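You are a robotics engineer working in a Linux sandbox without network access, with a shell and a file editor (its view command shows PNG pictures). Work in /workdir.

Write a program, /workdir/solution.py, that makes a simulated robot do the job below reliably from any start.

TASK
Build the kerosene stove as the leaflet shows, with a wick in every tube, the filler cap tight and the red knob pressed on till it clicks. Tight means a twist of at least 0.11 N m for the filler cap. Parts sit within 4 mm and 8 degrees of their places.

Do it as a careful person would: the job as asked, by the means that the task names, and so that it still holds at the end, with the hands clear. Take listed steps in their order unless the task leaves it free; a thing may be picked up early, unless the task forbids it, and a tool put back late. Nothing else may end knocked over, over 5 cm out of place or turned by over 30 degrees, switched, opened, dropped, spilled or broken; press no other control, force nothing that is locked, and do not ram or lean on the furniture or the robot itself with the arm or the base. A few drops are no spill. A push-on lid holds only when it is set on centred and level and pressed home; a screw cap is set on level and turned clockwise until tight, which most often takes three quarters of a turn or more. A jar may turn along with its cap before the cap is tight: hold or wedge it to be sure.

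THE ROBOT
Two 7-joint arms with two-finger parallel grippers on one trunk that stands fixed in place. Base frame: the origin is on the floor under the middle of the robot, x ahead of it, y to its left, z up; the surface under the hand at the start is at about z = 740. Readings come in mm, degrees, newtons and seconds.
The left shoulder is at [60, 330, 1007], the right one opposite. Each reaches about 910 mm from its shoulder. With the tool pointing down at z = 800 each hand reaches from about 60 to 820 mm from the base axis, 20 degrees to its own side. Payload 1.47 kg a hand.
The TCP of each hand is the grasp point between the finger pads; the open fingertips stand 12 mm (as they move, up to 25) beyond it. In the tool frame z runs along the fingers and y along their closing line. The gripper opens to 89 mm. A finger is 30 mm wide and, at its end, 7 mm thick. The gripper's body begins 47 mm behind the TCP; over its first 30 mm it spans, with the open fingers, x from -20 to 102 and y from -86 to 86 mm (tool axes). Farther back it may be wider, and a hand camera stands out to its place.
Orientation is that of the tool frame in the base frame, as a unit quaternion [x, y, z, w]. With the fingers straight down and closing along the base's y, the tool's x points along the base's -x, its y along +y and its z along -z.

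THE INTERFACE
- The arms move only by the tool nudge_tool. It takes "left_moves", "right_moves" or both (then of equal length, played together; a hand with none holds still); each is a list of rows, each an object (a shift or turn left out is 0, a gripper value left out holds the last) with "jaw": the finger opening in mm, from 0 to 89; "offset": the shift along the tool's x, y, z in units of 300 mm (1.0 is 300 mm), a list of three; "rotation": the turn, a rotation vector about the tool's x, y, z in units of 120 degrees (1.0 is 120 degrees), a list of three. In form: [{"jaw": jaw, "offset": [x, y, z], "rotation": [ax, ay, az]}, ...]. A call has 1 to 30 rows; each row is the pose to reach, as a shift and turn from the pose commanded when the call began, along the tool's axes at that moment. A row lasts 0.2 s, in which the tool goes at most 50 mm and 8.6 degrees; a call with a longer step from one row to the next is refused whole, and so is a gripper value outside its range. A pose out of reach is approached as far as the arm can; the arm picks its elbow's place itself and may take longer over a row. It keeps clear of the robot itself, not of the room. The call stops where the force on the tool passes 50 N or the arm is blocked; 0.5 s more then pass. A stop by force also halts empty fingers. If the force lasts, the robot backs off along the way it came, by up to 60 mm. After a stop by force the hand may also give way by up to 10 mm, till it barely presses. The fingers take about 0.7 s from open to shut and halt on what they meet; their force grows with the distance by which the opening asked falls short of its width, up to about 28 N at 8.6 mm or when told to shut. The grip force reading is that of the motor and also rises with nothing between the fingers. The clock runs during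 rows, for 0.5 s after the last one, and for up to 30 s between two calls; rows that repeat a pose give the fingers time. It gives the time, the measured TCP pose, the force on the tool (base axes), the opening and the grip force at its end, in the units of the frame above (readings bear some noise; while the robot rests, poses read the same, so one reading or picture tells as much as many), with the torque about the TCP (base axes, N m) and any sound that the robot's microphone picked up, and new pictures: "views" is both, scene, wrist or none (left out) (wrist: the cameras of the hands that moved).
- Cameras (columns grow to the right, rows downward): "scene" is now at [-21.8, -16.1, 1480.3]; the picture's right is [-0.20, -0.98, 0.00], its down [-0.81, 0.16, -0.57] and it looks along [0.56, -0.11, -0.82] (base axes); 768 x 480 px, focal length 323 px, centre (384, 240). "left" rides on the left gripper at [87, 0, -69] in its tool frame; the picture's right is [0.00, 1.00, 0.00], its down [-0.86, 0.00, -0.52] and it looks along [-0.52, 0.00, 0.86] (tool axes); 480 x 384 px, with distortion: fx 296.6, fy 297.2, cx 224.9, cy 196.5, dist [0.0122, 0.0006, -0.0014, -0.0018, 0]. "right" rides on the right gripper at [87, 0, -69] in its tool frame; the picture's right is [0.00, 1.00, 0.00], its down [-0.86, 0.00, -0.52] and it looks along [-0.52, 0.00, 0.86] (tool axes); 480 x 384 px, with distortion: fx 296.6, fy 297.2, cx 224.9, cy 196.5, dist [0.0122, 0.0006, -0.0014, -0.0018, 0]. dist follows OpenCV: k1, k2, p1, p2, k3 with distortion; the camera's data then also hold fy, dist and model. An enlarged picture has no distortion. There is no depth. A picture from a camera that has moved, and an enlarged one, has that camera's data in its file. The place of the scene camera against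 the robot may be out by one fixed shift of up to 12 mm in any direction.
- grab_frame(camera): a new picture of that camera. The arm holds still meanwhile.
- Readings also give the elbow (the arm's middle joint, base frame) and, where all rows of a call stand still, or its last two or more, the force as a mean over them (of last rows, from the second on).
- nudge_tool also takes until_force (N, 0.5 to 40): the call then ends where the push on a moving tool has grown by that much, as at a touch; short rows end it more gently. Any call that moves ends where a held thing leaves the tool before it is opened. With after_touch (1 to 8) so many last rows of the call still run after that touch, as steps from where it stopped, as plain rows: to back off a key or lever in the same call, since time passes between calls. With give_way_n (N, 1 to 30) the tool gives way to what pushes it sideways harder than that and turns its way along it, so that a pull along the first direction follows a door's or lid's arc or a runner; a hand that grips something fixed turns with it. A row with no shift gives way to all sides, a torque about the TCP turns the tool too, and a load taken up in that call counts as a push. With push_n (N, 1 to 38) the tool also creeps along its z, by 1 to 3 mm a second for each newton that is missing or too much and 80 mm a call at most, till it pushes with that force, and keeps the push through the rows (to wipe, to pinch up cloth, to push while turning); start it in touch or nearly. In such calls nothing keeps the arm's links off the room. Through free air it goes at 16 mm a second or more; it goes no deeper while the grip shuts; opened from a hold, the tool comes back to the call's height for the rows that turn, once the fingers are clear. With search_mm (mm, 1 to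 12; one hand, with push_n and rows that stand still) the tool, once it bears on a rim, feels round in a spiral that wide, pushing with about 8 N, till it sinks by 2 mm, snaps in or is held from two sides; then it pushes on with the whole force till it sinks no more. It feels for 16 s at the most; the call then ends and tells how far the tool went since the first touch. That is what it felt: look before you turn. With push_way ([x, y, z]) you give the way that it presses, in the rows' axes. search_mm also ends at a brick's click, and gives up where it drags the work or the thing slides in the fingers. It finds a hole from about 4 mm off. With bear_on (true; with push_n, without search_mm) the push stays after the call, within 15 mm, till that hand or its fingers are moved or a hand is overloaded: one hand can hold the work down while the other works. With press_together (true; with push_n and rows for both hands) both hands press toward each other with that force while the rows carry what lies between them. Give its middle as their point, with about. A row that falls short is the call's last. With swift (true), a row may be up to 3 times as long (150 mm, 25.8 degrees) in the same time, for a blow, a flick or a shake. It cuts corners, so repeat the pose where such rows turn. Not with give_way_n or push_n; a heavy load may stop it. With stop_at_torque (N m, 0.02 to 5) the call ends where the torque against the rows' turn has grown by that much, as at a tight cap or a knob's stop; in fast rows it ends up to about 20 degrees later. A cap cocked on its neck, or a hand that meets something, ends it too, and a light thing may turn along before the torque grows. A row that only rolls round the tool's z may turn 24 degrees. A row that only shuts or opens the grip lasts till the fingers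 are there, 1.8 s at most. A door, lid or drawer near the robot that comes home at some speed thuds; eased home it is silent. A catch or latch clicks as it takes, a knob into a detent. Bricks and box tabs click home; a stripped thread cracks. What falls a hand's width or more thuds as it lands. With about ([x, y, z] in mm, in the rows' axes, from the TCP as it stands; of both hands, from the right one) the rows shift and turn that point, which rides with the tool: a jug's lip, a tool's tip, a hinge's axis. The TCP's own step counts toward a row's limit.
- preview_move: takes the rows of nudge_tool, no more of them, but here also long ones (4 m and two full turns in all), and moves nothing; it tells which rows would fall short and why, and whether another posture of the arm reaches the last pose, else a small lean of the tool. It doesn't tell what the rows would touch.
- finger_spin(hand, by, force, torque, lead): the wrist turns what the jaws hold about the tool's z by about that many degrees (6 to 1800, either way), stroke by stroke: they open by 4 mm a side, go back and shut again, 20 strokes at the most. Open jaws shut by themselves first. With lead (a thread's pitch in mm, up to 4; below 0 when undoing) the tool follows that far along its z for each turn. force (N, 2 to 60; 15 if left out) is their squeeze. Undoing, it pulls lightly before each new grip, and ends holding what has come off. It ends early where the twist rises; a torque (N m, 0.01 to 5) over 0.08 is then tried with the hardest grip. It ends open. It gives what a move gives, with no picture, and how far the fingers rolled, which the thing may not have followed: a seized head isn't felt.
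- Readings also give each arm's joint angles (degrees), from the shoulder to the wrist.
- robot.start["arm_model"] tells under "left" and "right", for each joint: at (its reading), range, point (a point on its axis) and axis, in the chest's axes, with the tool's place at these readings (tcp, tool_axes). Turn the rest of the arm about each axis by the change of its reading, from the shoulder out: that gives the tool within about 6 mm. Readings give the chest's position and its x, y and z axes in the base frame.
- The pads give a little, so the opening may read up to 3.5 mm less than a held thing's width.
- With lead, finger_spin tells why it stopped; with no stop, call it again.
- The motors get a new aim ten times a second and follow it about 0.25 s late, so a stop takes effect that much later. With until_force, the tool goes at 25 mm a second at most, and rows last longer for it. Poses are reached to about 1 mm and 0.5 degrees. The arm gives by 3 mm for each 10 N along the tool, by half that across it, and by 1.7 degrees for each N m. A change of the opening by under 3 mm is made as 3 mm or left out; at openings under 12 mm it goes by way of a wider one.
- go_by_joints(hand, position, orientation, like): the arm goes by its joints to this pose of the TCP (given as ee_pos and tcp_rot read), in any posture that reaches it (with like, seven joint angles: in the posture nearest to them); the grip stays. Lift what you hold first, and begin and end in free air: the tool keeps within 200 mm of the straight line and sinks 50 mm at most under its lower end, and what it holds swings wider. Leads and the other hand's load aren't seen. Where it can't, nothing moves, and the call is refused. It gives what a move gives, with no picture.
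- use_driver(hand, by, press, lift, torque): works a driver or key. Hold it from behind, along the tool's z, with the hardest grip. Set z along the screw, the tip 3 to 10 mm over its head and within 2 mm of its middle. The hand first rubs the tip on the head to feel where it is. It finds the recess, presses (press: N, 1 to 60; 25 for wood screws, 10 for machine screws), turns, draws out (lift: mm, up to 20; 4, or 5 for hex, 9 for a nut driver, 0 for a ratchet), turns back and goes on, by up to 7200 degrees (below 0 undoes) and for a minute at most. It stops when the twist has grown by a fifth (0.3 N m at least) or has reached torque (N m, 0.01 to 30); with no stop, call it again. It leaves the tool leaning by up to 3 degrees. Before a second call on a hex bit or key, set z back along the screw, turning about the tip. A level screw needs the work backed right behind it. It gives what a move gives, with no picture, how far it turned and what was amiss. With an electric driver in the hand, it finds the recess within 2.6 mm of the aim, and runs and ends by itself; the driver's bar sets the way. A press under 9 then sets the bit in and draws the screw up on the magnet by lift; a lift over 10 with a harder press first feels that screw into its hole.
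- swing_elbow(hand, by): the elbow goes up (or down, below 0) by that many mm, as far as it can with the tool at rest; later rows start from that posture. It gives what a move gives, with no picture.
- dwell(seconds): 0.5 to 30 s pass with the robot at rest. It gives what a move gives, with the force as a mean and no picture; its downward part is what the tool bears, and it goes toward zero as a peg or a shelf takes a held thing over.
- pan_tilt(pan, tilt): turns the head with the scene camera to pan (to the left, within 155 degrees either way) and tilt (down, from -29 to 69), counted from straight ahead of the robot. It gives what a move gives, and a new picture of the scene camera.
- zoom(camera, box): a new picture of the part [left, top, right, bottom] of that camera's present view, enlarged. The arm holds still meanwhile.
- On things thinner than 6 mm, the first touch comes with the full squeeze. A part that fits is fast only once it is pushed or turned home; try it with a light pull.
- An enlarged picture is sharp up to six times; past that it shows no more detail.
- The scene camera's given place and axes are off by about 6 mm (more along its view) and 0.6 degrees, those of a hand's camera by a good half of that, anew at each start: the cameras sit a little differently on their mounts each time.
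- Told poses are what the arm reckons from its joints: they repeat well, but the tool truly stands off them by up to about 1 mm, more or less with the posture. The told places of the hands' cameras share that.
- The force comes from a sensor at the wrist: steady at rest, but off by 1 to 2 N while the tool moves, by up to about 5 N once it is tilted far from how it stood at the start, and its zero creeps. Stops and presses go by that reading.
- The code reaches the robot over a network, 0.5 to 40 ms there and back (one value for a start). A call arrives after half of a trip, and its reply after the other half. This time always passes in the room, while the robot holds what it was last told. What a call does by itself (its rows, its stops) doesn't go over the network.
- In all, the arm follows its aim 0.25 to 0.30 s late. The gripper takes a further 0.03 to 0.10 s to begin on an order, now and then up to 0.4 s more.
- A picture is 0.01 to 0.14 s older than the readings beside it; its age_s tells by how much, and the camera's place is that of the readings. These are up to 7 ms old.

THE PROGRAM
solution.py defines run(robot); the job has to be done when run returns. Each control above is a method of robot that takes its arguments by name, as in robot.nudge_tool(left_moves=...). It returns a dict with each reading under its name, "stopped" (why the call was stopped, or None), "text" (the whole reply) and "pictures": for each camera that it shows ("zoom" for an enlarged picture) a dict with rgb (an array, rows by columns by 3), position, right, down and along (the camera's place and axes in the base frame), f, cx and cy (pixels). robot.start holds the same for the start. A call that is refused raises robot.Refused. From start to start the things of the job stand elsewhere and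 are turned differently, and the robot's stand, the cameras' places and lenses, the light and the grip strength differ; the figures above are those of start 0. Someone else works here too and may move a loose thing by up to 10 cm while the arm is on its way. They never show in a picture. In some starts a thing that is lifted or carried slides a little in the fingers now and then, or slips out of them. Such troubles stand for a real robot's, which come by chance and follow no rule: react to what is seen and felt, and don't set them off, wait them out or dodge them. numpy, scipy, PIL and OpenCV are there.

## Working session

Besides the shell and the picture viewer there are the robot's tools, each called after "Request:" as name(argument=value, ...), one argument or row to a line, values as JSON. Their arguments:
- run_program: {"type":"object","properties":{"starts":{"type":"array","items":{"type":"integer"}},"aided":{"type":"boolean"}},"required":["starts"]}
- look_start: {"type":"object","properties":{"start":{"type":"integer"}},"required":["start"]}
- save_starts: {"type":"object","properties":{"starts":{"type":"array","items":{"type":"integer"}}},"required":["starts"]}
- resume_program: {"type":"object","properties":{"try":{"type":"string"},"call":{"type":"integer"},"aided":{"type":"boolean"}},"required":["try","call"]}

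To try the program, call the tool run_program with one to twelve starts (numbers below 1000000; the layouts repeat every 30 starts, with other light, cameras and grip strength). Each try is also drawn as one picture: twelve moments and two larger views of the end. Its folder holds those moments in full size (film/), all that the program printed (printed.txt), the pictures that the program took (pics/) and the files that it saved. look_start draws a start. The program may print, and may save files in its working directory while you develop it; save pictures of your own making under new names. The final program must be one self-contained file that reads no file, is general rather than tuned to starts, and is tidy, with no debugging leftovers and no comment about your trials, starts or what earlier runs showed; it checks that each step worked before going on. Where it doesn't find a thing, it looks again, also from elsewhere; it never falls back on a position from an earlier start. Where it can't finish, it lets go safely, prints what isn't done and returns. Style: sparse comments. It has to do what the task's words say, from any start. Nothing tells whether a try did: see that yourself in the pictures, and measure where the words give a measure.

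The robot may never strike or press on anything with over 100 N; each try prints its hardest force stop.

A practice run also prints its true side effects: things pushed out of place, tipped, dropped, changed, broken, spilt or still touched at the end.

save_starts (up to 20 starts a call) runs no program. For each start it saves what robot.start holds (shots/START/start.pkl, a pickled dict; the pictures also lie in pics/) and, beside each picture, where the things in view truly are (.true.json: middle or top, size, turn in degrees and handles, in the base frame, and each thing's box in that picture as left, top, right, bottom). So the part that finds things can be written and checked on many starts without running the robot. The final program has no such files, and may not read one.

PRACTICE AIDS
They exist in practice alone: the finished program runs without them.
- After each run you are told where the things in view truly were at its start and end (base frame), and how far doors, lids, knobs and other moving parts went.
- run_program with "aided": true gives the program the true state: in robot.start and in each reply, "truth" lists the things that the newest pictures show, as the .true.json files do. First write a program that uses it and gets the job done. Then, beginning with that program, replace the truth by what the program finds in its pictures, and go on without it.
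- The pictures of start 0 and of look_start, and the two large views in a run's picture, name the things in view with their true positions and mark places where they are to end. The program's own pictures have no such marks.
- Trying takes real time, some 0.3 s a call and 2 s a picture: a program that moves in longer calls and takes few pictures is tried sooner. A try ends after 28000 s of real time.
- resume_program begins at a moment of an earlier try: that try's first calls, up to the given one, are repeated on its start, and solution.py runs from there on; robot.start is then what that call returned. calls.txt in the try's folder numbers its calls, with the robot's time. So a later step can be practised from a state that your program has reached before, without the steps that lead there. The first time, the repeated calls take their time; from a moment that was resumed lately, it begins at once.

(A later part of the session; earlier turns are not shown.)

```bash
cd /workdir && wc -l src/*.py && cat src/00_head.py src/05_dev.py src/10_shapes.py
```

```text
    89 src/00_head.py
    24 src/05_dev.py
   193 src/10_shapes.py
   263 src/20_vision.py
   369 src/30_things.py
   210 src/40_arm.py
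   369 src/50_bench.py
   531 src/60_build.py
  2048 total
"""Assembles the kerosene stove in the leaflet's order. Units: mm, degrees, N, N m."""
import contextlib
import functools
import itertools
from dataclasses import dataclass, replace

import cv2
import numpy as np
from scipy.spatial import ConvexHull, cKDTree
from scipy.spatial.transform import Rotation
import pickle, time  #DEV
LOG = open('log.txt', 'w') if 'OFFLINE' not in globals() else None  #DEV
np.set_printoptions(precision=2, suppress=True, linewidth=200)  #DEV
def log(*a): print(*a, file=LOG, flush=True)  #DEV

TABLE = 740.0
BOARD = TABLE + 9.0
UP = np.array([0.0, 0.0, 1.0])


class Trouble(Exception):
    """A step did not work."""


# ---------------------------------------------------------------- poses (4 x 4)

def shift(x=0.0, y=0.0, z=0.0):
    pose = np.eye(4)
    pose[:3, 3] = x, y, z
    return pose


def turn(x=0.0, y=0.0, z=0.0):
    pose = np.eye(4)
    pose[:3, :3] = cv2.Rodrigues(np.radians([x, y, z], dtype=float))[0]
    return pose


def motion(change):
    return shift(*change[:3]) @ turn(*change[3:])


def turn_of(pose):
    return Rotation.from_matrix(pose[:3, :3]).as_rotvec(degrees=True)


def inverse(pose):
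    return np.linalg.inv(pose)


def row_count(a, b, speed):
    """How many rows the step from a to b is worth, at that many mm a row."""
    return max(norm(b[:3, 3] - a[:3, 3]) / speed, norm(turn_of(inverse(a) @ b)) / 7.8, 1e-6)


def carry(pose, points):
    return np.asarray(points) @ pose[:3, :3].T + pose[:3, 3]


def norm(vectors):
    return np.linalg.norm(vectors, axis=-1)


def polar(radius, angle):
    return radius * np.cos(np.radians(angle)), radius * np.sin(np.radians(angle))


def wrap(angle):
    return (angle + 180) % 360 - 180


def lean(pose):
    """Angle between the pose's z axis and the vertical."""
    return float(np.degrees(np.arccos(np.clip(pose[2, 2], -1, 1))))


def slant(tool):
    """Angle by which a tool points away from straight down."""
    return 180 - lean(tool)


def heading(pose):
    return np.degrees(np.arctan2(-pose[0, 1], pose[1, 1]))


def tool_down(yaw, tilt=0.0):
    """Tool orientation; a tilt above 0 swings the fingers toward the camera's side."""
    return turn(z=yaw) @ turn(y=180 + tilt)

import os  #DEV
VIEWS = [0]  #DEV
def note_view(view, picture):  #DEV
    VIEWS[0] += 1; view.number = VIEWS[0]  #DEV
    dump('view', (view.number, view.camera.name, view.hands, view.links))  #DEV
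def dump(tag, data):  #DEV
    if LOG:  #DEV
        with open('dump.pkl', 'ab') as f: pickle.dump((tag, data), f)  #DEV
def note_bench(bench, views, tag='bench'):  #DEV
    dump(tag, dict(views=[v.number for v in views], cameras={n: (c.error, c.white) for n, c in bench.cameras.items()}, tank=bench.tank.pose, boards=bench.boards,  #DEV
                   **{g: [(t.kind.name, t.pose, t.seat) if isinstance(t, Part) else ('leaflet' if t.shape is LEAFLET_BULK else 'holder', t.pose, None) for t in getattr(bench, g)] for g in ('loose', 'fitted', 'fixtures')}))  #DEV
FITS = [0]  #DEV
def note_fit(tag, fit, before):  #DEV
    FITS[0] += 1; q = fit.quality(); ims = []  #DEV
    d = fit.pose @ inverse(before)  #DEV
    each = [(o.view.camera.name[0], int(o.count), round(float(o.support(np.zeros((1, 6)), 1.5)[0] / (o.count + 5)), 2)) for o in fit.outlines()]  #DEV
    log(f'  fit{FITS[0]} {tag} q {q:.2f}', each, 'at', fit.pose[:3, 3], 'd', fit.pose[:3, 3] - before[:3, 3], 'rot', turn_of(d).round(1), 'lean %.1f' % lean(fit.pose), 'sd', fit.spread[:5])  #DEV
    if tag == 'tank' and q > 0.55: return  #DEV
    for o in fit.outlines(5.0):  #DEV
        im = ((o.view.rgb / 255) ** 0.75 * 255).astype(np.uint8)[..., ::-1].copy()  #DEV
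        for p in o.pixels: cv2.circle(im, tuple(np.round(p).astype(int).tolist()), 1, (255, 0, 255), -1)  #DEV
        ims.append(cv2.resize(im, None, fx=384 / im.shape[0], fy=384 / im.shape[0], interpolation=cv2.INTER_AREA))  #DEV
    if ims: cv2.imwrite(f'fit{FITS[0]:03d}_{tag}.jpg', np.hstack(ims), [cv2.IMWRITE_JPEG_QUALITY, 80])  #DEV

# ---------------------------------------------------------------- shapes

def circle(x, y, radius, z, count):
    angle = (np.arange(count) + 0.5) * 2 * np.pi / count
    cos, sin = np.cos(angle), np.sin(angle)
    return np.stack([x + radius * cos, y + radius * sin, z + 0 * cos], 1), np.stack([-sin, cos, 0 * cos], 1)


def segment(start, end, count):
    start, way = np.array(start, float), np.subtract(end, start)
    return start + np.outer((np.arange(count) + 0.5) / count, way), np.tile(way / norm(way), (count, 1))


class Shape:
    """Upright tubes (x, y, radius, bore, bottom, top) and the edges that show in a picture:
    rims (x, y, radius, z), the sides of walls (x, y, radius, bottom, top) and lines (start, end)."""

    def __init__(self, tubes=(), rims=(), walls=(), lines=()):
        self.tubes, self.rims, self.walls, self.lines = list(tubes), list(rims), list(walls), list(lines)

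    def __add__(self, other):
        return Shape(self.tubes + other.tubes, self.rims + other.rims, self.walls + other.walls,
                     self.lines + other.lines)

    def around(self, radius, angles):
        """Copies of a round shape on a circle."""
        spots = [polar(radius, angle) for angle in angles]
        return Shape(*([spot + row[2:] for spot in spots for row in rows]
                       for rows in (self.tubes, self.rims, self.walls)))

    def moved(self, x, y, z):
        """A round shape in another place."""
        return Shape([(x, y, r, bore, bottom + z, top + z) for _, _, r, bore, bottom, top in self.tubes],
                     [(x, y, r, height + z) for _, _, r, height in self.rims],
                     [(x, y, r, bottom + z, top + z) for _, _, r, bottom, top in self.walls])

    def edges(self, eye, spacing):
        """Points and tangents of the edges that the shape does not hide from the eye."""
        def count(length, least):
            return int(np.clip(length / spacing, least, 90))

        curves = [circle(x, y, r, z, count(2 * np.pi * r, 8)) for x, y, r, z in self.rims]
        curves += [segment(a, b, count(norm(np.subtract(a, b)), 1)) for a, b in self.lines]
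        for x, y, r, bottom, top in self.walls:
            toward = np.degrees(np.arctan2(eye[1] - y, eye[0] - x))
            half = np.degrees(np.arccos(min(1, r / np.hypot(eye[0] - x, eye[1] - y))))
            for dx, dy in (polar(r, toward + half), polar(r, toward - half)):
                curves.append(segment((x + dx, y + dy, bottom), (x + dx, y + dy, top), count(top - bottom, 2)))
        points, tangents = (np.vstack(rows) for rows in zip(*curves))
        shown = ~self.hides(points, eye)
        return points[shown], tangents[shown]

    def hides(self, points, eye, grow=-0.2):
        if not self.tubes:
            return np.zeros(len(points), bool)
        x, y, radius, bore, bottom, top = np.array(self.tubes, float).T
        ray = eye - points
        length = norm(ray)[:, None]
        dx, dy, dz = (ray / length + 1e-9).T[..., None]
        px, py, pz = points[:, :1] - x, points[:, 1:2] - y, points[:, 2:]
        low, high = np.sort([(bottom - grow - pz) / dz, (top + grow - pz) / dz], 0)
        low, high = np.maximum(low, 0), np.minimum(high, length)
        a, b, c = dx * dx + dy * dy, px * dx + py * dy, px * px + py * py

        def inside(r):
            root = np.sqrt(np.maximum(b * b - a * (c - r * r), 0))
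            return np.maximum(np.minimum((root - b) / a, high) - np.maximum((-root - b) / a, low), 0)

        return (inside(radius + grow) - inside(np.maximum(bore - grow, 0)) * (bore > 0) > 0.3).any(1)

    def distance(self, points):
        if not self.tubes:
            return np.full(len(points), np.inf)
        x, y, radius, bore, bottom, top = np.array(self.tubes, float).T
        off = np.hypot(points[:, :1] - x, points[:, 1:2] - y)
        across = np.maximum(off - radius, np.where(bore > 0, bore - off, -np.inf))
        along = np.maximum(bottom - points[:, 2:], points[:, 2:] - top)
        return np.where((across > 0) & (along > 0), np.hypot(across, along), np.maximum(across, along)).min(1)

    def lowest(self, pose):
        ends = carry(pose, [[(x, y, bottom), (x, y, top)] for x, y, _, _, bottom, top in self.tubes])
        return (ends[..., 2].min(1) - np.array(self.tubes)[:, 2] * norm(pose[2, :2])).min()

    def cloud(self):
        """Points on the surface, for keeping clear of it."""
        rings = [segment(a, b, int(norm(np.subtract(a, b)) / 6) + 1)[0] for a, b in self.lines]
        for x, y, radius, bore, bottom, top in self.tubes:
            profile = [(r, top) for r in np.arange(radius, bore - 0.1, -9)] + [(bore, top)]
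            profile += [(radius, z) for z in np.arange(top - 12, bottom, -12)] + [(radius, bottom)] * (bottom == 0)
            rings += [circle(x, y, r, z, int(np.clip(2.5 * r, 1, 20 + 0.8 * r)))[0] for r, z in profile]
        return np.vstack(rings)


def tube(radius, bottom, top, bore=0.0, rims=(), wall=None):
    return Shape([(0, 0, radius, bore, bottom, top)], [(0, 0) + rim for rim in rims],
                 [(0, 0, radius) + wall] if wall else [])


def sleeve(radius, height, wall):
    bore = radius - wall
    return tube(radius, 0, height, bore, [(radius, height), (bore, height), (radius, 0), (bore, 0)], (0, height))


def fins(angles):
    shape = Shape()
    for angle in angles:
        corners = carry(turn(z=angle), [[67, -3, 26], [104, -3, 26], [104, 3, 26], [67, 3, 26]])
        shape += Shape(lines=zip(corners, np.roll(corners, 1, 0)))
        for radius in range(70, 103, 4):
            shape += tube(2.8, 0, 26).around(radius, [angle])
    return shape


WICK_CIRCLE, RIM_CIRCLE = 44.0, 94.0
TUBE_ANGLES, SOCKET_ANGLES, NECK_ANGLE = range(0, 360, 36), (60, 180, 300), 120

TANK = (tube(110.5, 0, 52, rims=[(111.2, 52)]) + tube(107, 52, 55) + tube(68.3, 55, 63, rims=[(68.3, 63)])
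        + tube(53, 63, 71, rims=[(53.1, 71)]) + tube(26.5, 71, 79, rims=[(26.5, 79)])
        + tube(7.8, 71, 100, 6.0, [(7.7, 100), (5.6, 99)], (74, 98)).around(WICK_CIRCLE, TUBE_ANGLES)
        + tube(11, 55, 84, 8, [(10.9, 84), (7.6, 83.3)], (62, 82)).around(RIM_CIRCLE, SOCKET_ANGLES)
        + (tube(10.8, 61, 71, 7.9, [(10.8, 71), (7.9, 71)]) + tube(14, 55, 61, rims=[(14, 61)])
           ).around(RIM_CIRCLE, [NECK_ANGLE])
        + (tube(8, 55, 65, rims=[(8, 65)], wall=(57, 64)) + tube(3.5, 65, 75, wall=(66, 73))).around(RIM_CIRCLE, [0]))
KNOB = (tube(13, 0, 13, rims=[(13, 0)], wall=(1, 12)) + tube(11.6, 21, 23, rims=[(11.6, 23)])
        + tube(13.8, 13, 21, rims=[(13.8, 13), (13.8, 21)], wall=(13.5, 20.5)))
KNOB_HOLE = tube(13, 0, 21, rims=[(4, 0)])
CAP = tube(15.1, 0, 16, rims=[(15.05, 16), (15.2, 0)], wall=(1, 14))
CAP_HOLE = tube(15.1, 0, 16, rims=[(11.8, 0)])
WICK = tube(5, 0, 53, rims=[(4.9, 53), (4.9, 1)], wall=(2, 52))
WICK_HOLDER = tube(11.2, 0, 18.4, rims=[(11.2, 18.4), (11.2, 0)], wall=(1, 17))
LEG = tube(7, 0, 125, rims=[(7, 125), (6.9, 1)], wall=(2, 124)) + tube(3, 125, 136)
LEG_PIN = tube(7, 0, 125) + tube(3, 125, 136, rims=[(2.5, 136)], wall=(126, 135))
LEG_HOLDER = tube(13.2, 0, 30, rims=[(13.2, 30), (13.2, 0)], wall=(1, 29))
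INNER, OUTER, SHIELD = sleeve(31.5, 85, 2.5), sleeve(58, 100, 2.5), sleeve(73.5, 115, 2.3)
SPREADER = tube(35, 8, 10.4, rims=[(35, 10.4)]) + tube(26, 0, 8) + tube(8.8, 10.4, 25, 0, [(8.6, 25)], (12, 24))
RING = (tube(108, 0, 2.5, 62, [(108, 2), (62, 0)]) + tube(66, 2.5, 15, 62, [(66, 15), (62, 15)])
        + Shape(rims=[polar(RIM_CIRCLE, a) + (5, 2.5) for a in (0, 120, 240)]) + fins((60, 180, 300)))


def sheet(lines):
    """Lines (across, up, across, up) on the leaflet, which leans back from its foot."""
    return Shape(lines=[carry(turn(y=30), [[0, a, b], [0, c, d]]) for a, b, c, d in lines])


LEAFLET = sheet([(-210, up, 210, up) for up in (1, 95, 183, 270, 300)] + [(y, 0, y, 300) for y in (-210, 210)]
                + [(101, 8, 101, 270), (0, 95, 0, 270), (-101, 95, -101, 270), (-52, 8, -52, 95)])
LEAFLET_BULK = (sheet([(-212, up, 212, up) for up in range(0, 306, 8)])
                + Shape(lines=[([x, y, 0], [x, y, min(x, 300 - x) * 1.73]) for y in (-212, 212)
                               for x in range(10, 300, 10)]))


LINK_RADIUS = 65.0


def fingertip(width):
    """How far the fingertips stand beyond the TCP."""
    return np.sqrt(55 ** 2 - (width / 2 - 10) ** 2) - 30.7


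@functools.lru_cache(maxsize=256)
def hand_boxes(width):
    """The hand as boxes in the tool frame: their middles and half sizes."""
    tip, inner = fingertip(width), width / 2
    knuckle = 56 + width / 3
    finger = [(15.7, inner, inner + 6.5, tip - 40, tip), (8, inner, inner + 13, tip - 45, tip - 7),
              (12, inner, inner + 22, tip - 53, tip - 38), (19, 0, knuckle - 14, tip - 64, tip - 48),
              (19, 0, knuckle, tip - 95, tip - 58)]
    boxes = [(-x, x, side * y0, side * y1, z0, z1) for x, y0, y1, z0, z1 in finger for side in (1, -1)]
    boxes += [(-37, 37, -52, 52, -170, -56), (-57, -30, -25, 25, -125, -78), (72, 111, -15, 15, -104, -61),
              (30, 95, -10, 10, -135, -90), (-52, 52, -52, 52, -300, -150)]
    bounds = np.array(boxes, float).reshape(-1, 3, 2)
    return bounds.mean(2), np.abs(bounds[..., 1] - bounds[..., 0]) / 2


def hand_distance(pose, width, points):
    middle, half = hand_boxes(round(width))
    local = carry(inverse(pose), points)
    local = local[(local > (middle - half).min(0) - 25).all(1) & (local < (middle + half).max(0) + 25).all(1)]
    outside = np.abs(local[:, None] - middle) - half
    return (norm(np.maximum(outside, 0)) + np.minimum(outside.max(2), 0)).min(initial=25)


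def hand_hides(pose, width, points, eye):
    middle, half = hand_boxes(round(width))
    local, eye = carry(inverse(pose), points), carry(inverse(pose), eye)
    apart = (np.abs(eye - middle) > half + 12).any(1)
    middle, half = middle[apart], half[apart] + 0.5
    ray = (eye - local + 1e-9)[:, None]
    near, far = np.sort([(middle - half - local[:, None]) / ray, (middle + half - local[:, None]) / ray], 0)
    return (np.minimum(far.min(2), 1) - np.maximum(near.max(2), 0) > 0.01).any(1)
```

```bash
cd /workdir && cat src/20_vision.py
```

```text
# ---------------------------------------------------------------- pictures

def told_pose(picture):
    pose = shift(*picture['position'])
    axes = np.column_stack([picture['right'], picture['down'], picture['along']])
    pose[:3, :3] = Rotation.from_matrix(axes).as_matrix()
    return pose


def grain_of(image, sigma):
    """Edge direction as a doubled angle, near length 1 close to a clear edge."""
    gx, gy = (cv2.Sobel(image, cv2.CV_32F, *way, scale=sigma / 8) for way in ((1, 0), (0, 1)))
    xx, yy, xy = (gx * gx).sum(2), (gy * gy).sum(2), (gx * gy).sum(2)
    floor = 0.012 ** 2 + 2 * np.median((xx + yy)[::4, ::4])
    return np.dstack([xx - yy, 2 * xy]) / (xx + yy + floor)[..., None]


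class Camera:
    def __init__(self, name, picture, arm=None):
        self.name, self.arm = name, arm
        self.mount = inverse(arm.pose) @ told_pose(picture) if arm else told_pose(picture)
        self.size = np.array(picture['rgb'].shape[1::-1])
        self.f, self.centre = picture['f'], np.array([picture['cx'], picture['cy']])
        self.doubt = np.array([2.5, 2.5, 5, 0.3, 0.3, 0.3] if arm else [9, 9, 14, 0.6, 0.6, 0.6])
        self.error = np.eye(4)
        self.white = None

    def box(self, point, radius):
        """The part of the picture around a point; None if the point is out of sight."""
        local = carry(inverse(self.arm.pose @ self.mount if self.arm else self.mount), point)
        middle = local[:2] / max(local[2], 1) * self.f + self.centre
        if (middle < 0).any() or (middle > self.size).any():
            return None
        half = self.size / 2 * np.clip(2 * self.f * radius / local[2] / self.size[1], 1 / 6, 1)
        middle = np.clip(middle, half, self.size - half)
        return [int(round(edge)) for edge in np.r_[middle - half, middle + half]]


class View:
    """An undistorted picture, its camera and where the hands and the arms' links stood."""

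    def __init__(self, picture, camera, hands, links):
        self.camera, self.hands, self.links = camera, hands, links
        self.rgb = picture['rgb']
        self.size = np.array(self.rgb.shape[1::-1])
        self.f, self.centre = picture['f'], np.array([picture['cx'], picture['cy']]) - 0.5
        self.told = told_pose(picture)
        self.play = 0.002

    @property
    def pose(self):
        return self.told @ self.camera.error

    @property
    def eye(self):
        return self.pose[:3, 3]

    def project(self, points):
        local = carry(inverse(self.pose), points)
        return local[..., :2] / np.maximum(local[..., 2:], 1) * self.f + self.centre

    def covers(self, pixels, margin=3):
        return ((pixels > margin) & (pixels < self.size - 1 - margin)).all(-1)

    def scale(self, point):
        """Pixels per mm."""
        return self.f / max(carry(inverse(self.pose), point)[2], 30)

    def robot_hides(self, points):
        eye = self.eye
        rays, links = (points - eye) / norm(points - eye)[:, None], self.links - eye
        along = np.maximum(rays @ links.T, 0)
        hidden = (norm(links) ** 2 - along ** 2 < LINK_RADIUS ** 2).any(1)
        return hidden | np.any([hand_hides(pose, width, points, eye) for pose, width in self.hands], 0)

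    @functools.lru_cache(maxsize=10)
    def blurred(self, sigma):
        return cv2.GaussianBlur(np.sqrt(self.rgb.astype(np.float32) / 255), (0, 0), sigma)

    @functools.lru_cache(maxsize=40)
    def grain(self, sigma):
        return grain_of(self.blurred(sigma), sigma)

    def tones(self):
        """Redness, yellowness and lightness, in logarithms."""
        logs = 2 * np.log(self.blurred(1.0) + 0.03)
        return np.dstack([logs[..., 0] - logs[..., 1], logs[..., 1] - logs[..., 2], logs.max(2)]).astype(np.float16)

    def free(self):
        """255 where the robot is not in the way."""
        pixels = np.stack(np.meshgrid(*(np.arange(4, n, 8) for n in self.size)), -1)
        rays = np.dstack([(pixels - self.centre) / self.f, np.ones(pixels.shape[:2])])
        free = ~self.robot_hides(carry(self.pose, 900 * rays.reshape(-1, 3))).reshape(pixels.shape[:2])
        return cv2.resize(cv2.erode(np.uint8(free) * 255, None), self.rgb.shape[1::-1])

    @functools.lru_cache(maxsize=100)
    def painted(self, paint):
        """How well each free pixel matches a paint, and how free it is."""
        low, high = np.float32(paint).T + np.float32(self.camera.white)
        inside = np.minimum(self.tones - low, high - self.tones) / np.float32([0.1, 0.14, 0.3])
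        return np.dstack([np.uint8(np.clip(inside + 0.5, 0, 1).prod(2) * self.free), self.free])


def sample(image, pixels):
    """Values of a map at a (rows, columns, 2) array of pixels; 0 outside it."""
    pixels = np.asarray(pixels, np.float32)
    return np.concatenate([cv2.remap(image, pixels[i:i + 30000], None, cv2.INTER_LINEAR)
                           for i in range(0, len(pixels), 30000)])


def agreement(grain, pixels, tangents):
    """From -1 to 1: how well the picture's edges run along the tangents."""
    tx, ty = tangents[..., 0], tangents[..., 1]
    found = sample(grain, pixels)
    return (found[..., 0] * (ty * ty - tx * tx) - found[..., 1] * 2 * tx * ty) / (tx * tx + ty * ty + 1e-12)


class Outline:
    """A shape's visible edge points in a view and how they follow small motions about given axes."""

    def __init__(self, view, shape, pose, axes, others, spacing, slip):
        self.view, eye = view, view.eye
        self.scale = view.scale(axes[:3, 3])
        points, tangents = shape.edges(carry(inverse(pose), eye), spacing / self.scale)
        points, tangents = carry(pose, points), tangents @ pose[:3, :3].T
        shown = view.covers(view.project(points))
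        shown[shown] = ~view.robot_hides(points[shown])
        for other in others:
            shown[shown] = ~other.hides(points[shown], eye)
        self.points, self.count = points[shown], shown.sum()
        self.pixels = view.project(self.points) + slip * self.scale
        self.tangents = view.project(self.points + 0.1 * tangents[shown]) - view.project(self.points)
        self.normals = self.tangents[:, ::-1] * [1, -1] / (norm(self.tangents)[:, None] + 1e-12)
        self.flow = self.flow_about(axes)

    def flow_about(self, axes):
        ways, arm = axes[:3, :3].T, self.points - axes[:3, 3]
        moves = [way + 0 * arm for way in ways] + [np.cross(np.radians(way), arm) for way in ways]
        pixels = self.view.project(self.points)
        return np.stack([self.view.project(self.points + 0.01 * move) - pixels for move in moves], 2) * 100

    def support(self, changes, tolerance):
        pixels = self.pixels + np.einsum('nij,mj->mni', self.flow, changes, optimize=True)
        sigma = 2 ** (max(0, round(2 * np.log2(max(tolerance, 0.1) / 1.5))) / 2)
        return agreement(self.view.grain(sigma), pixels, self.tangents.astype(np.float32)).sum(1)

    def offsets(self, width):
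        """Distance along each normal to the likeliest edge, and a weight for it."""
        steps = np.arange(-width - 1, width + 1.1, 0.5)
        line = self.pixels[:, None] + steps[:, None] * self.normals[:, None]
        along = 1.3 * self.normals[:, None, ::-1] * [1, -1]
        profile = sum(sample(self.view.blurred(0.8), line + k * along) for k in (-1, 0, 1)) / 3
        slope, steps = norm(profile[:, 2:] - profile[:, :-2]), steps[2:-2]
        before, here, after = slope[:, :-2], slope[:, 1:-1], slope[:, 2:]
        peaks = here * (here >= before) * (here >= after)
        best = (np.sqrt(peaks) * np.exp(-(steps / width) ** 2)).argmax(1)
        a, b, c, peak = (rows[np.arange(self.count), best] for rows in (before, here, after, peaks))
        offset = steps[best] + 0.5 * np.clip(0.5 * (a - c) / (a - 2 * b + c - 1e-9), -1, 1)
        return offset, (peak > 0.01) * peak / (peak + 0.03)


class Fit:
    """Finds a shape's pose in views. Motions count along and about the axes; doubt is their spread."""

    def __init__(self, shape, pose, axes, doubt, views, others=()):
        self.shape, self.start, self.axes, self.views, self.others = shape, pose, axes, views, others
        self.doubt = np.maximum(np.array(doubt, float), 1e-3)
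        self.change = np.zeros(6)
        self.spread = self.doubt
        self.slips = {view: np.zeros(2) for view in views}
        self.seen = 0

    @property
    def pose(self):
        return self.axes @ motion(self.change) @ inverse(self.axes) @ self.start

    def outlines(self, spacing=4.0):
        axes = self.axes @ shift(*self.change[:3])
        outlines = [Outline(view, self.shape, self.pose, axes, self.others, spacing, self.slips[view])
                    for view in self.views]
        return [outline for outline in outlines if outline.count >= 6]

    def search(self, rounds=6, tries=500):
        """Narrows a cloud of guesses down on the best supported pose."""
        dice = np.random.default_rng(0)
        cover = np.diag(self.doubt ** 2)
        for _ in range(rounds):
            outlines = self.outlines(6.0)
            if not outlines:
                break
            changes = dice.multivariate_normal(np.zeros(6), cover, tries, method='eigh') * (np.arange(tries) > 0)[:, None]
            score = 0
            for outline in outlines:
                across = np.einsum('ni,nij->nj', outline.normals, outline.flow)
                stray = np.sqrt(np.mean((across @ cover * across).sum(1)))
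                score = score + outline.support(changes, min(0.6 * stray, 12)) / np.sqrt(outline.count)
            score = score / sum(np.sqrt(outline.count) for outline in outlines)
            score -= 0.004 * (((self.change + changes) / self.doubt) ** 2).sum(1)
            best = changes[np.argsort(-score)[:tries // 25]]
            self.change = self.change + best[:5].mean(0)
            cover = 0.8 * np.cov(best.T) + 0.2 * cover
        return self

    def refine(self, widths=(3, 2, 1.5, 1.5), calibrate=False):
        """Least squares on the nearest edges, with the cameras' mounting errors if asked."""
        cameras = list({view.camera.name: view.camera for view in self.views}.values()) if calibrate else []
        shared = 6 + 6 * len(cameras)
        for width in widths:
            outlines = self.outlines()
            rows, offsets, weights = [], [], []
            for i, outline in enumerate(outlines):
                row = np.zeros((outline.count, shared + 2 * len(outlines)))
                row[:, :6] = np.einsum('ni,nij->nj', outline.normals, outline.flow)
                if calibrate:
                    k = 6 + 6 * cameras.index(outline.view.camera)
                    row[:, k:k + 6] = -np.einsum('ni,nij->nj', outline.normals, outline.flow_about(outline.view.pose))
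                row[:, shared + 2 * i:shared + 2 * i + 2] = outline.normals * outline.scale
                offset, weight = outline.offsets(width)
                rows.append(row), offsets.append(offset), weights.append(weight)
            if not outlines:
                break
            rows, offsets, weights = np.vstack(rows), np.concatenate(offsets), np.concatenate(weights)
            so_far = np.concatenate([self.change] + [np.r_[c.error[:3, 3], turn_of(c.error)] for c in cameras]
                                    + [self.slips[outline.view] for outline in outlines])
            play = [[o.view.play * (100 + norm(o.view.eye - self.axes[:3, 3]))] * 2 for o in outlines]
            prior = np.concatenate([self.doubt] + [c.doubt for c in cameras] + play) ** -2
            step = np.zeros(len(prior))
            for _ in range(5):
                robust = weights / (1 + ((offsets - rows @ step) / (width / 3)) ** 2)
                normal = rows.T * robust @ rows + np.diag(prior)
                step = np.linalg.solve(normal, rows.T @ (robust * offsets) - prior * so_far)
            self.change = self.change + step[:6]
            self.spread = np.sqrt(np.diag(np.linalg.inv(normal))[:6])
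            for outline, slip in zip(outlines, step[shared:].reshape(-1, 2)):
                self.slips[outline.view] += slip
            for i, camera in enumerate(cameras):
                camera.error = camera.error @ motion(step[6 + 6 * i:12 + 6 * i])
        return self

    def quality(self, spacing=4.0):
        """Near 0 for a wrong pose, toward 1 for a right one."""
        outlines = self.outlines(spacing)
        self.seen = sum(outline.count for outline in outlines)
        support = sum(outline.support(np.zeros((1, 6)), 1.5)[0] for outline in outlines)
        return float(support / (self.seen + 10))


def balance(camera, views, middle):
    """Takes the colour of the table's top as the camera's white; paints are counted from it."""
    x, y = np.meshgrid(np.arange(-170, 171, 10.0), np.arange(-550, 551, 10.0))
    points = np.stack([x + middle[0], y + middle[1], 0 * x + TABLE], -1)
    tones = []
    for view in views:
        if view.camera is camera:
            pixels = view.project(points)
            tones.append(sample(np.float32(view.tones), pixels)[view.covers(pixels)])
    tones = np.vstack(tones)
    tones = tones[(np.abs(tones[:, 0] + 0.1) < 0.3) & (np.abs(tones[:, 1] - 0.1) < 0.4)]
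    camera.white = np.median(tones[tones[:, 2] > np.percentile(tones[:, 2], 35)], 0)
```

```bash
cd /workdir && cat src/30_things.py
```

```text
# ---------------------------------------------------------------- the parts

# Paints: ranges of redness, yellowness and lightness.
GREEN = (-3, -0.18), (-1, 1), (-3, 1)
RED = (0.55, 4), (-1, 0.5), (-1.2, 2)
BRASS = (0.02, 0.5), (0.48, 4), (-1.1, 2)
BROWN = (0.34, 0.8), (0.1, 1.2), (-2.2, -0.3)
WOOD = (0.16, 0.42), (0.12, 0.5), (-0.9, 1)
PALE = (-0.05, 0.19), (-0.15, 0.15), (-0.7, 1)
GREY = (-0.08, 0.18), (-0.2, 0.17), (-1.4, -0.25)
DARK = (-0.14, 0.4), (-0.5, 0.5), (-4, -0.42)
NEUTRAL = (-0.1, 0.19), (-0.2, 0.17), (-1.6, 1)
BARE = (-0.08, 0.08), (-0.12, 0.12), (-0.8, 0.4)

STEEP = 46, -46, 53, -53, 60, -60, 75, -75, 90, -90


@dataclass(frozen=True)
class Grip:
    """The fingers close on the axis, or on a wall at the offset, and reach from top down to level."""
    width: float
    level: float
    top: float
    offset: float = 0.0
    cost: float = 0.0
    tilts = 0, 12, -12, 22, -22, 31, -31, 39, -39, 46, -46

    def pose(self, tilt, side=1):
        """The tool in the part's frame, with the pads centred on the gripped stretch."""
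        bite, slope = self.top - self.level, np.tan(np.radians(abs(tilt))) + 1e-9
        across = max(min(31 * np.cos(np.radians(tilt)), bite / slope) - bite * slope, 0) / 2
        way = 1 if tilt >= 0 else -1
        return (shift(way * across, side * self.offset, self.level) @ tool_down(0, tilt)
                @ shift(way * 15.5, 0, -fingertip(self.width)))


@dataclass(frozen=True)
class FlankGrip:
    """For a lying part: the leading corner of the pads stands at level and only so far beyond the axis."""
    width: float
    level: float
    beyond: float
    cost: float = 20.0
    tilts: tuple = (31, -31, 39, -39) + STEEP
    offset = 0.0

    def pose(self, tilt, side=1):
        way = np.sign(tilt)
        return (shift(-way * self.beyond, 0, self.level) @ tool_down(0, tilt)
                @ shift(-way * 15.5, 0, -fingertip(self.width)))


@dataclass(eq=False)
class Kind:
    """A sort of part. Its marks (paint, weight, radius, heights) are rings of colour around its axis.
    Above its seat it is lined up at the hovers, meets its guide at entry and may be let go below guided.
    The telltale shows at one end only; a reversible part has two like ends."""
    name: str
    shape: Shape
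    paint: tuple
    marks: tuple
    grips: tuple = ()
    hovers: tuple = ()
    entry: float = 0.0
    guided: float = 0.0
    count: int = 1
    holder: Shape = None
    telltale: Shape = None
    reversible: bool = False
    tipping: float = 0.0
    period: int = 0

    def radius(self):
        return max(np.hypot(x, y) + r for x, y, r, *_ in self.shape.tubes)

    def height(self):
        return max(row[5] for row in self.shape.tubes)

    @property
    def span(self):
        return max(self.radius, self.height / 2)

    @property
    def flip(self):
        return shift(z=self.height) @ turn(y=180)

    @property
    def may_lie(self):
        return self.reversible or self.telltale is not None

    @property
    def tumbles(self):
        """So small that it may be found any way up."""
        return bool(self.span < 20)

    def rest(self, tip=0, angle=0):
        """The pose on a floor at the origin, tipped over toward that angle."""
        pose = turn(z=angle) @ turn(y=tip) @ shift(z=-self.height / 2)
        return shift(z=-self.shape.lowest(pose)) @ pose


STOVE = Kind('tank', TANK, GREEN, ((GREEN, 1, 88, (50,)), (GREEN, -0.5, 45, (66,)), (GREEN, -0.3, 130, (45,))),
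             period=360)
KINDS = {kind.name: kind for kind in (
    Kind('heat shield', SHIELD, GREEN, ((GREEN, 1, 70, (40, 70, 100)), (GREEN, -0.5, 95, (70,))),
         (Grip(3.7, 101, 115, 72.3),), (138, 45), 8, 4, reversible=True, tipping=4),
    Kind('pot ring', RING, DARK, ((DARK, 1, 85, (7,)), (DARK, -0.6, 42, (7,)), (DARK, -0.4, 122, (7,))),
         (Grip(5.1, 4.5, 15, 64),), (28,), 13, 4, tipping=1, period=120),
    Kind('outer sleeve', OUTER, DARK, ((DARK, 1, 54, (25, 55, 85)), (DARK, -0.8, 80, (30, 80))),
         (Grip(4.5, 82, 100, 56.7),), (130, 72), 8, 4, reversible=True, tipping=5),
    Kind('inner sleeve', INNER, DARK, ((DARK, 1, 26, (20, 45, 75)), (DARK, -0.8, 50, (20, 70))),
         (Grip(63, 60, 85), Grip(7, 68, 85, 29, 25), FlankGrip(63, 72, 10)), (70,), 8, 4, reversible=True, tipping=9),
    Kind('flame spreader', SPREADER, GREY, ((GREY, 1, 24, (14,)), (GREY, -0.8, 47, (12,))),
         (Grip(17.7, 13, 25),), (23,), 8, 4, tipping=5),
    Kind('leg', LEG, NEUTRAL, ((BROWN, 0.5, 9, (15, 28)), (GREY, 0.5, 0, (65, 90, 115))),
         (Grip(14, 103, 125), FlankGrip(14, 85, 4.5), FlankGrip(14, 112, 4.5, 28)), (45,), 30, 16,
         count=3, holder=LEG_HOLDER, telltale=LEG_PIN),
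    Kind('wick', WICK, NEUTRAL, ((BROWN, 0.6, 9, (10, 18)), (PALE, 0.4, 0, (40, 52))),
         (Grip(10, 36, 53), FlankGrip(10, 45, 2.5), FlankGrip(10, 35, 2.5, 25)), (45,), 30, 21,
         count=10, holder=WICK_HOLDER, reversible=True),
    Kind('red knob', KNOB, RED, ((RED, 1, 6, (12,)), (RED, -0.5, 24, (12,))),
         (Grip(27, 6, 21), Grip(27, 11, 21, cost=10), FlankGrip(27, 18, 10), FlankGrip(27, 25, 10, 25, STEEP),
          FlankGrip(27, 25, 6, 35, STEEP[4:])),
         (26,), 11, 4, telltale=KNOB_HOLE, tipping=14),
    Kind('filler cap', CAP, BRASS, ((BRASS, 1, 8, (9,)), (BRASS, -0.8, 26, (9,))),
         (Grip(30, 4, 16), Grip(30, 8, 16, cost=15), FlankGrip(30, 18, 12),
          FlankGrip(30, 22, 7, 35, STEEP[4:])),
         (15,), 0, 3, telltale=CAP_HOLE, tipping=14))}


@dataclass(eq=False)
class Thing:
    shape: Shape
    pose: np.ndarray

    @property
    def cloud(self):
        return carry(self.pose, self.shape.cloud)

    def hides(self, points, eye):
        back = inverse(self.pose)
        return self.shape.hides(carry(back, points), carry(back, eye))

    def distance(self, points):
        return self.shape.distance(carry(inverse(self.pose), points))


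class Part(Thing):
    """A stray part does not stand as it was laid out. A fitted one has a seat in the tank's frame."""

    def __init__(self, kind, pose, in_holder=False, stray=False):
        super().__init__(kind.shape, pose)
        self.kind, self.in_holder, self.stray, self.seat = kind, in_holder, stray, None

    @property
    def axes(self):
        return self.pose @ shift(z=self.kind.height / 2)

    @property
    def middle(self):
        return self.axes[:3, 3]

    @property
    def tipping(self):
        """How far its lean is in doubt."""
        return 0.5 if self.in_holder else max(self.kind.tipping, 9 * self.stray)

    def clashes(self, things):
        cloud = self.cloud
        return any(np.mean(thing.distance(cloud) < -1) > 0.15 or
                   (thing.shape is self.shape and norm(thing.middle - self.middle) < self.kind.radius + 3)
                   for thing in things if norm(thing.pose[:2, 3] - self.middle[:2]) < 200)

    def flat(self):
        """The nearest pose in which it rests flat on the table or a board."""
        hinge, angle = np.cross(UP, self.pose[:3, 2]), lean(self.pose)
        hinge *= (90 * round(angle / 90) - angle) / (norm(hinge) + 1e-9)
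        pose = shift(*self.middle) @ turn(*hinge) @ shift(*-self.middle) @ self.pose
        lowest = self.shape.lowest(pose)
        return shift(z=min(TABLE - lowest, BOARD - lowest, key=abs)) @ pose


# ---------------------------------------------------------------- finding things

class Area:
    """A rectangle of the table as a grid, and the views that show it."""

    def __init__(self, views, low, high, step=2.0):
        self.views, self.step = views, step
        self.xy = np.stack(np.meshgrid(*(np.arange(a, b, step) for a, b in zip(low, high)), indexing='ij'), -1)

    def flatten(self, view, image, z):
        """A view's map as it lies on the level plane at that height."""
        corner = np.array([[0, self.step, self.xy[0, 0, 0]], [self.step, 0, self.xy[0, 0, 1]], [0, 0, z], [0, 0, 1]])
        lens = np.array([[view.f, 0, view.centre[0]], [0, view.f, view.centre[1]], [0, 0, 1]])
        return cv2.warpPerspective(image, lens @ inverse(view.pose)[:3] @ corner, self.xy.shape[1::-1],
                                   flags=cv2.INTER_LINEAR | cv2.WARP_INVERSE_MAP)

    def paint(self, paint, z):
        """The share of the views in which each point at that height shows the paint."""
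        total = np.zeros(self.xy.shape, np.float32)
        for view in self.views:
            total += self.flatten(view, view.painted(paint), z)
        return total[..., 0] / (total[..., 1] + 75)

    def grains(self, heights):
        """The edges on which the views agree at each height."""
        totals = np.zeros((len(heights),) + self.xy.shape[:2] + (3,), np.float32)
        for view in self.views:
            weight = np.float32(min(view.scale(np.r_[self.xy.mean((0, 1)), TABLE]), 1.5) ** 2 / 255)
            for total, z in zip(totals, heights):
                free = weight * cv2.erode(self.flatten(view, view.free, z), None)[..., None]
                total[..., :2] += free * grain_of(self.flatten(view, view.blurred(0.8), z), 1.0)
                total[..., 2:] += free
        return totals[..., :2] / (totals[..., 2:] + 0.5)

    def gather(self, image, points, values=1.0):
        """At each place, the mean of a map at these offsets from it, times the values."""
        reach = int(np.abs(points).max() / self.step) + 4
        cells = np.arange(-reach, reach + 1) * self.step
        along_x, along_y = (np.maximum(1 - np.abs(cells - points[:, i, None]) / self.step, 0) for i in (0, 1))
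        return cv2.filter2D(image, -1, np.float32((along_x.T * values) @ along_y / len(points)))

    def likeness(self, marks):
        score = 0
        for paint, weight, radius, heights in marks:
            found = sum(self.paint(paint, TABLE + 5 + z) for z in heights) / len(heights)
            found = cv2.GaussianBlur(found, (0, 0), (1 + 0.03 * radius) / self.step)
            score = score + weight * self.gather(found, circle(0, 0, radius, 0, 12 + 2 * radius)[0])
        return score

    def outlined(self, grain, points, tangents):
        """At each place, how well the edges follow an outline."""
        tx, ty = tangents[:, 0], tangents[:, 1]
        return self.gather(grain[..., 0], points, tx * tx - ty * ty) - self.gather(grain[..., 1], points, 2 * tx * ty)

    def peaks(self, score, apart):
        score = score.copy()
        while score.max() > 0.1:
            cell = np.unravel_index(score.argmax(), score.shape)
            yield float(score[cell]), cell
            score[norm(self.xy - self.xy[cell]) < apart] = 0


def standing_guesses(kind, area, others):
    """Likely parts by their colours, as they stand on the table or in holders."""
    score = area.likeness(kind.marks)
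    for other in others:
        if not kind.tumbles or other.kind is STOVE:
            score[norm(area.xy - other.middle[:2]) < other.kind.radius + 0.6 * kind.radius] = 0
    floor = BOARD if kind.holder else TABLE + 5 * (kind.tipping > 0)
    for likeness, cell in area.peaks(score, 8 + kind.radius):
        yield likeness, Part(kind, shift(*area.xy[cell], floor), in_holder=kind.holder is not None)


def stray_guesses(kind, area, floors):
    """Likely parts by their outline from above, standing or lying on any of the floors."""
    radius, half = kind.radius, kind.height / 2
    rim, level = max(row[2:] for row in kind.shape.rims)
    ways = {level: [(kind.rest(), *circle(0, 0, rim, 0, 48))]}
    if kind.may_lie:
        sides = [segment((-half, y, 0), (half, y, 0), 30) for y in (-radius, radius)]
        ends = [segment((x, -radius, 0), (x, radius, 0), int(30 * radius / half)) for x in (-half, half)]
        beyond = [(points + (half + 12) * np.sign(points[:, :1]) * [1, 0, 0], tangents[:, [1, 0, 2]])
                  for points, tangents in (segment((-15, y, 0), (15, y, 0), 8) for y in (-radius, radius))]
        lines = [np.vstack(rows) for rows in zip(*sides, *ends, *beyond)]
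        ways[radius] = [(kind.rest(90, angle), *(carry(turn(z=angle), rows) for rows in lines))
                        for angle in np.arange(0, 180, min(15, 220 / half))]
    best, poses = np.zeros(area.xy.shape[:2], np.float32), []
    which = np.zeros(best.shape, int)
    for level, rests in ways.items():
        for floor, grain in zip(floors, area.grains(floors + level)):
            grain = cv2.GaussianBlur(grain, (0, 0), (0.5 + 0.06 * radius) / area.step)
            tint = area.paint(kind.paint, floor + level)
            for rest, points, tangents in rests:
                score = area.outlined(grain, points, tangents) * (0.3 + area.gather(tint, 0.6 * points))
                which[score > best], best = len(poses), np.maximum(best, score)
                poses.append(shift(z=floor) @ rest)
    return [(likeness, Part(kind, shift(*area.xy[cell]) @ poses[which[cell]], stray=True))
            for likeness, cell in itertools.islice(area.peaks(best, 5 + 0.6 * kind.span), 40)]


def best_turn(shape, pose, views, others, period):
    """The pose turned about its own axis, and shifted a little, to where the pictures support it best."""
    changes = np.array([[x, y, 0, 0, 0, 0] for x in range(-9, 10, 3) for y in range(-9, 10, 3)], float)
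    options = []
    for angle in range(0, period, 4):
        fit = Fit(shape, pose @ turn(z=angle), pose, [0] * 6, views, others)
        support = sum((o.support(changes, 3.5 * o.scale) for o in fit.outlines(6.0)), np.zeros(len(changes)))
        fit.change = changes[support.argmax()]
        options.append((support.max(), fit.pose))
    return max(options, key=lambda option: option[0])[1]


def nearest_views(views, point, count, others=()):
    def worth(view):
        hidden = view.robot_hides(point[None])[0] or any(other.hides(point[None], view.eye)[0] for other in others)
        return view.scale(point) * view.covers(view.project(point), 0) * (1 - 0.7 * hidden)

    return [view for view in sorted(views, key=worth, reverse=True)[:count] if worth(view) > 0]


def telltale_support(kind, fit):
    """Above 0 where the telltale shows, below 0 where it should and does not."""
    if kind.telltale is None:
        return 0.0
    sign = Fit(kind.telltale, fit.pose, fit.axes, [0] * 6, fit.views, fit.others)
    sign.slips = fit.slips
    return sign.quality(2.5) - 0.3 * sign.seen / (sign.seen + 10)


def recognise(part, views, others):
    """Moves a guessed part to its best fit in the views and gives the quality of that."""
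    kind, poses = part.kind, [part.pose]
    others = [other for other in others if norm(other.pose[:2, 3] - part.middle[:2]) < 260]
    views = nearest_views(views, part.middle, 5, others)
    if kind.period:
        poses = [best_turn(kind.shape, part.pose, views[:2], others, kind.period)]
    elif kind.tumbles:
        poses += [shift(*part.middle) @ turn(z=angle) @ turn(y=tip) @ shift(z=-kind.height / 2)
                  for tip, angle in [(0, 0), (180, 0)] + [(90, angle) for angle in range(0, 360, 30)]]
    elif kind.telltale and not part.in_holder:
        poses.append(part.pose @ kind.flip)
    stray, tipping = 2.5 + 0.05 * kind.radius, part.tipping
    doubt = [stray, stray, (4 + 0.05 * kind.span * part.stray) if tipping > 0.5 else 1, tipping, tipping, 2 * bool(kind.period)]
    shape = kind.shape + kind.holder if part.in_holder else kind.shape
    fits = [Fit(shape, pose, pose @ shift(z=kind.height / 2), doubt, views, others).search().refine() for pose in poses]
    worths = [fit.quality() + 0.5 * telltale_support(kind, fit) for fit in fits]
    fit = fits[np.argmax(worths)]
    if len(fits) > 1: log('   ways', sorted([(round(w, 2), round(f.quality(), 2), round(lean(f.pose))) for w, f in zip(worths, fits)])[::-1][:5])  #DEV
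    part.pose = fit.pose @ kind.flip if kind.reversible and lean(fit.pose) > 90 else fit.pose
    if part.in_holder:
        bare = Fit(kind.shape, fit.pose, fit.axes, [0] * 6, views, others + [Thing(kind.holder, fit.pose)])
        bare.slips = fit.slips
        return min(fit.quality(), bare.quality() + 0.1)
    return fit.quality()


def detect(count, guesses, views, others):
    """The best fitting of the guessed parts that take up no room of the others."""
    tried, found = [], []
    for likeness, part in itertools.islice((guess for guess in guesses if not guess[1].clashes(others)), count + 14):
        if len(found) == count and min(worth for worth, _, other in tried if other in found) > likeness + 0.7:
            break
        quality = recognise(part, views, others)
        tried.append((quality + likeness, quality, part))
        found = []
        for worth, quality, part in sorted(tried, key=lambda row: -row[0]):
            if len(found) < count and (quality > 0.42 or quality > 0.3 and worth > 0.8) and not part.clashes(others + found):
                found.append(part)
    if tried: log(part.kind.name, [(round(w - q, 2), round(q, 2)) for w, q, _ in tried])  #DEV
    return found


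def find_leaflet(views, tank):
    """The leaflet stands behind the work, facing the robot."""
    fits = []
    for x, y in itertools.product(range(140, 400, 80), range(-360, 460, 80)):
        pose = shift(tank[0] + x, tank[1] + y, TABLE)
        fits.append(Fit(LEAFLET, pose, pose, [30, 30, 0, 0, 0, 6], views[:1]).search(7, 300))
    fits = sorted(fits, key=Fit.quality)[-3:]
    fits = [Fit(LEAFLET, fit.pose, fit.pose, [6, 6, 1, 0, 0.5, 1.5], views).search(5) for fit in fits]
    best = max(fits, key=Fit.quality)
    log('leaflet', best.pose[:2, 3], round(heading(best.pose)), round(best.quality(), 2))  #DEV
    return [Thing(LEAFLET_BULK, best.pose)] if best.quality() > 0.25 else []
```

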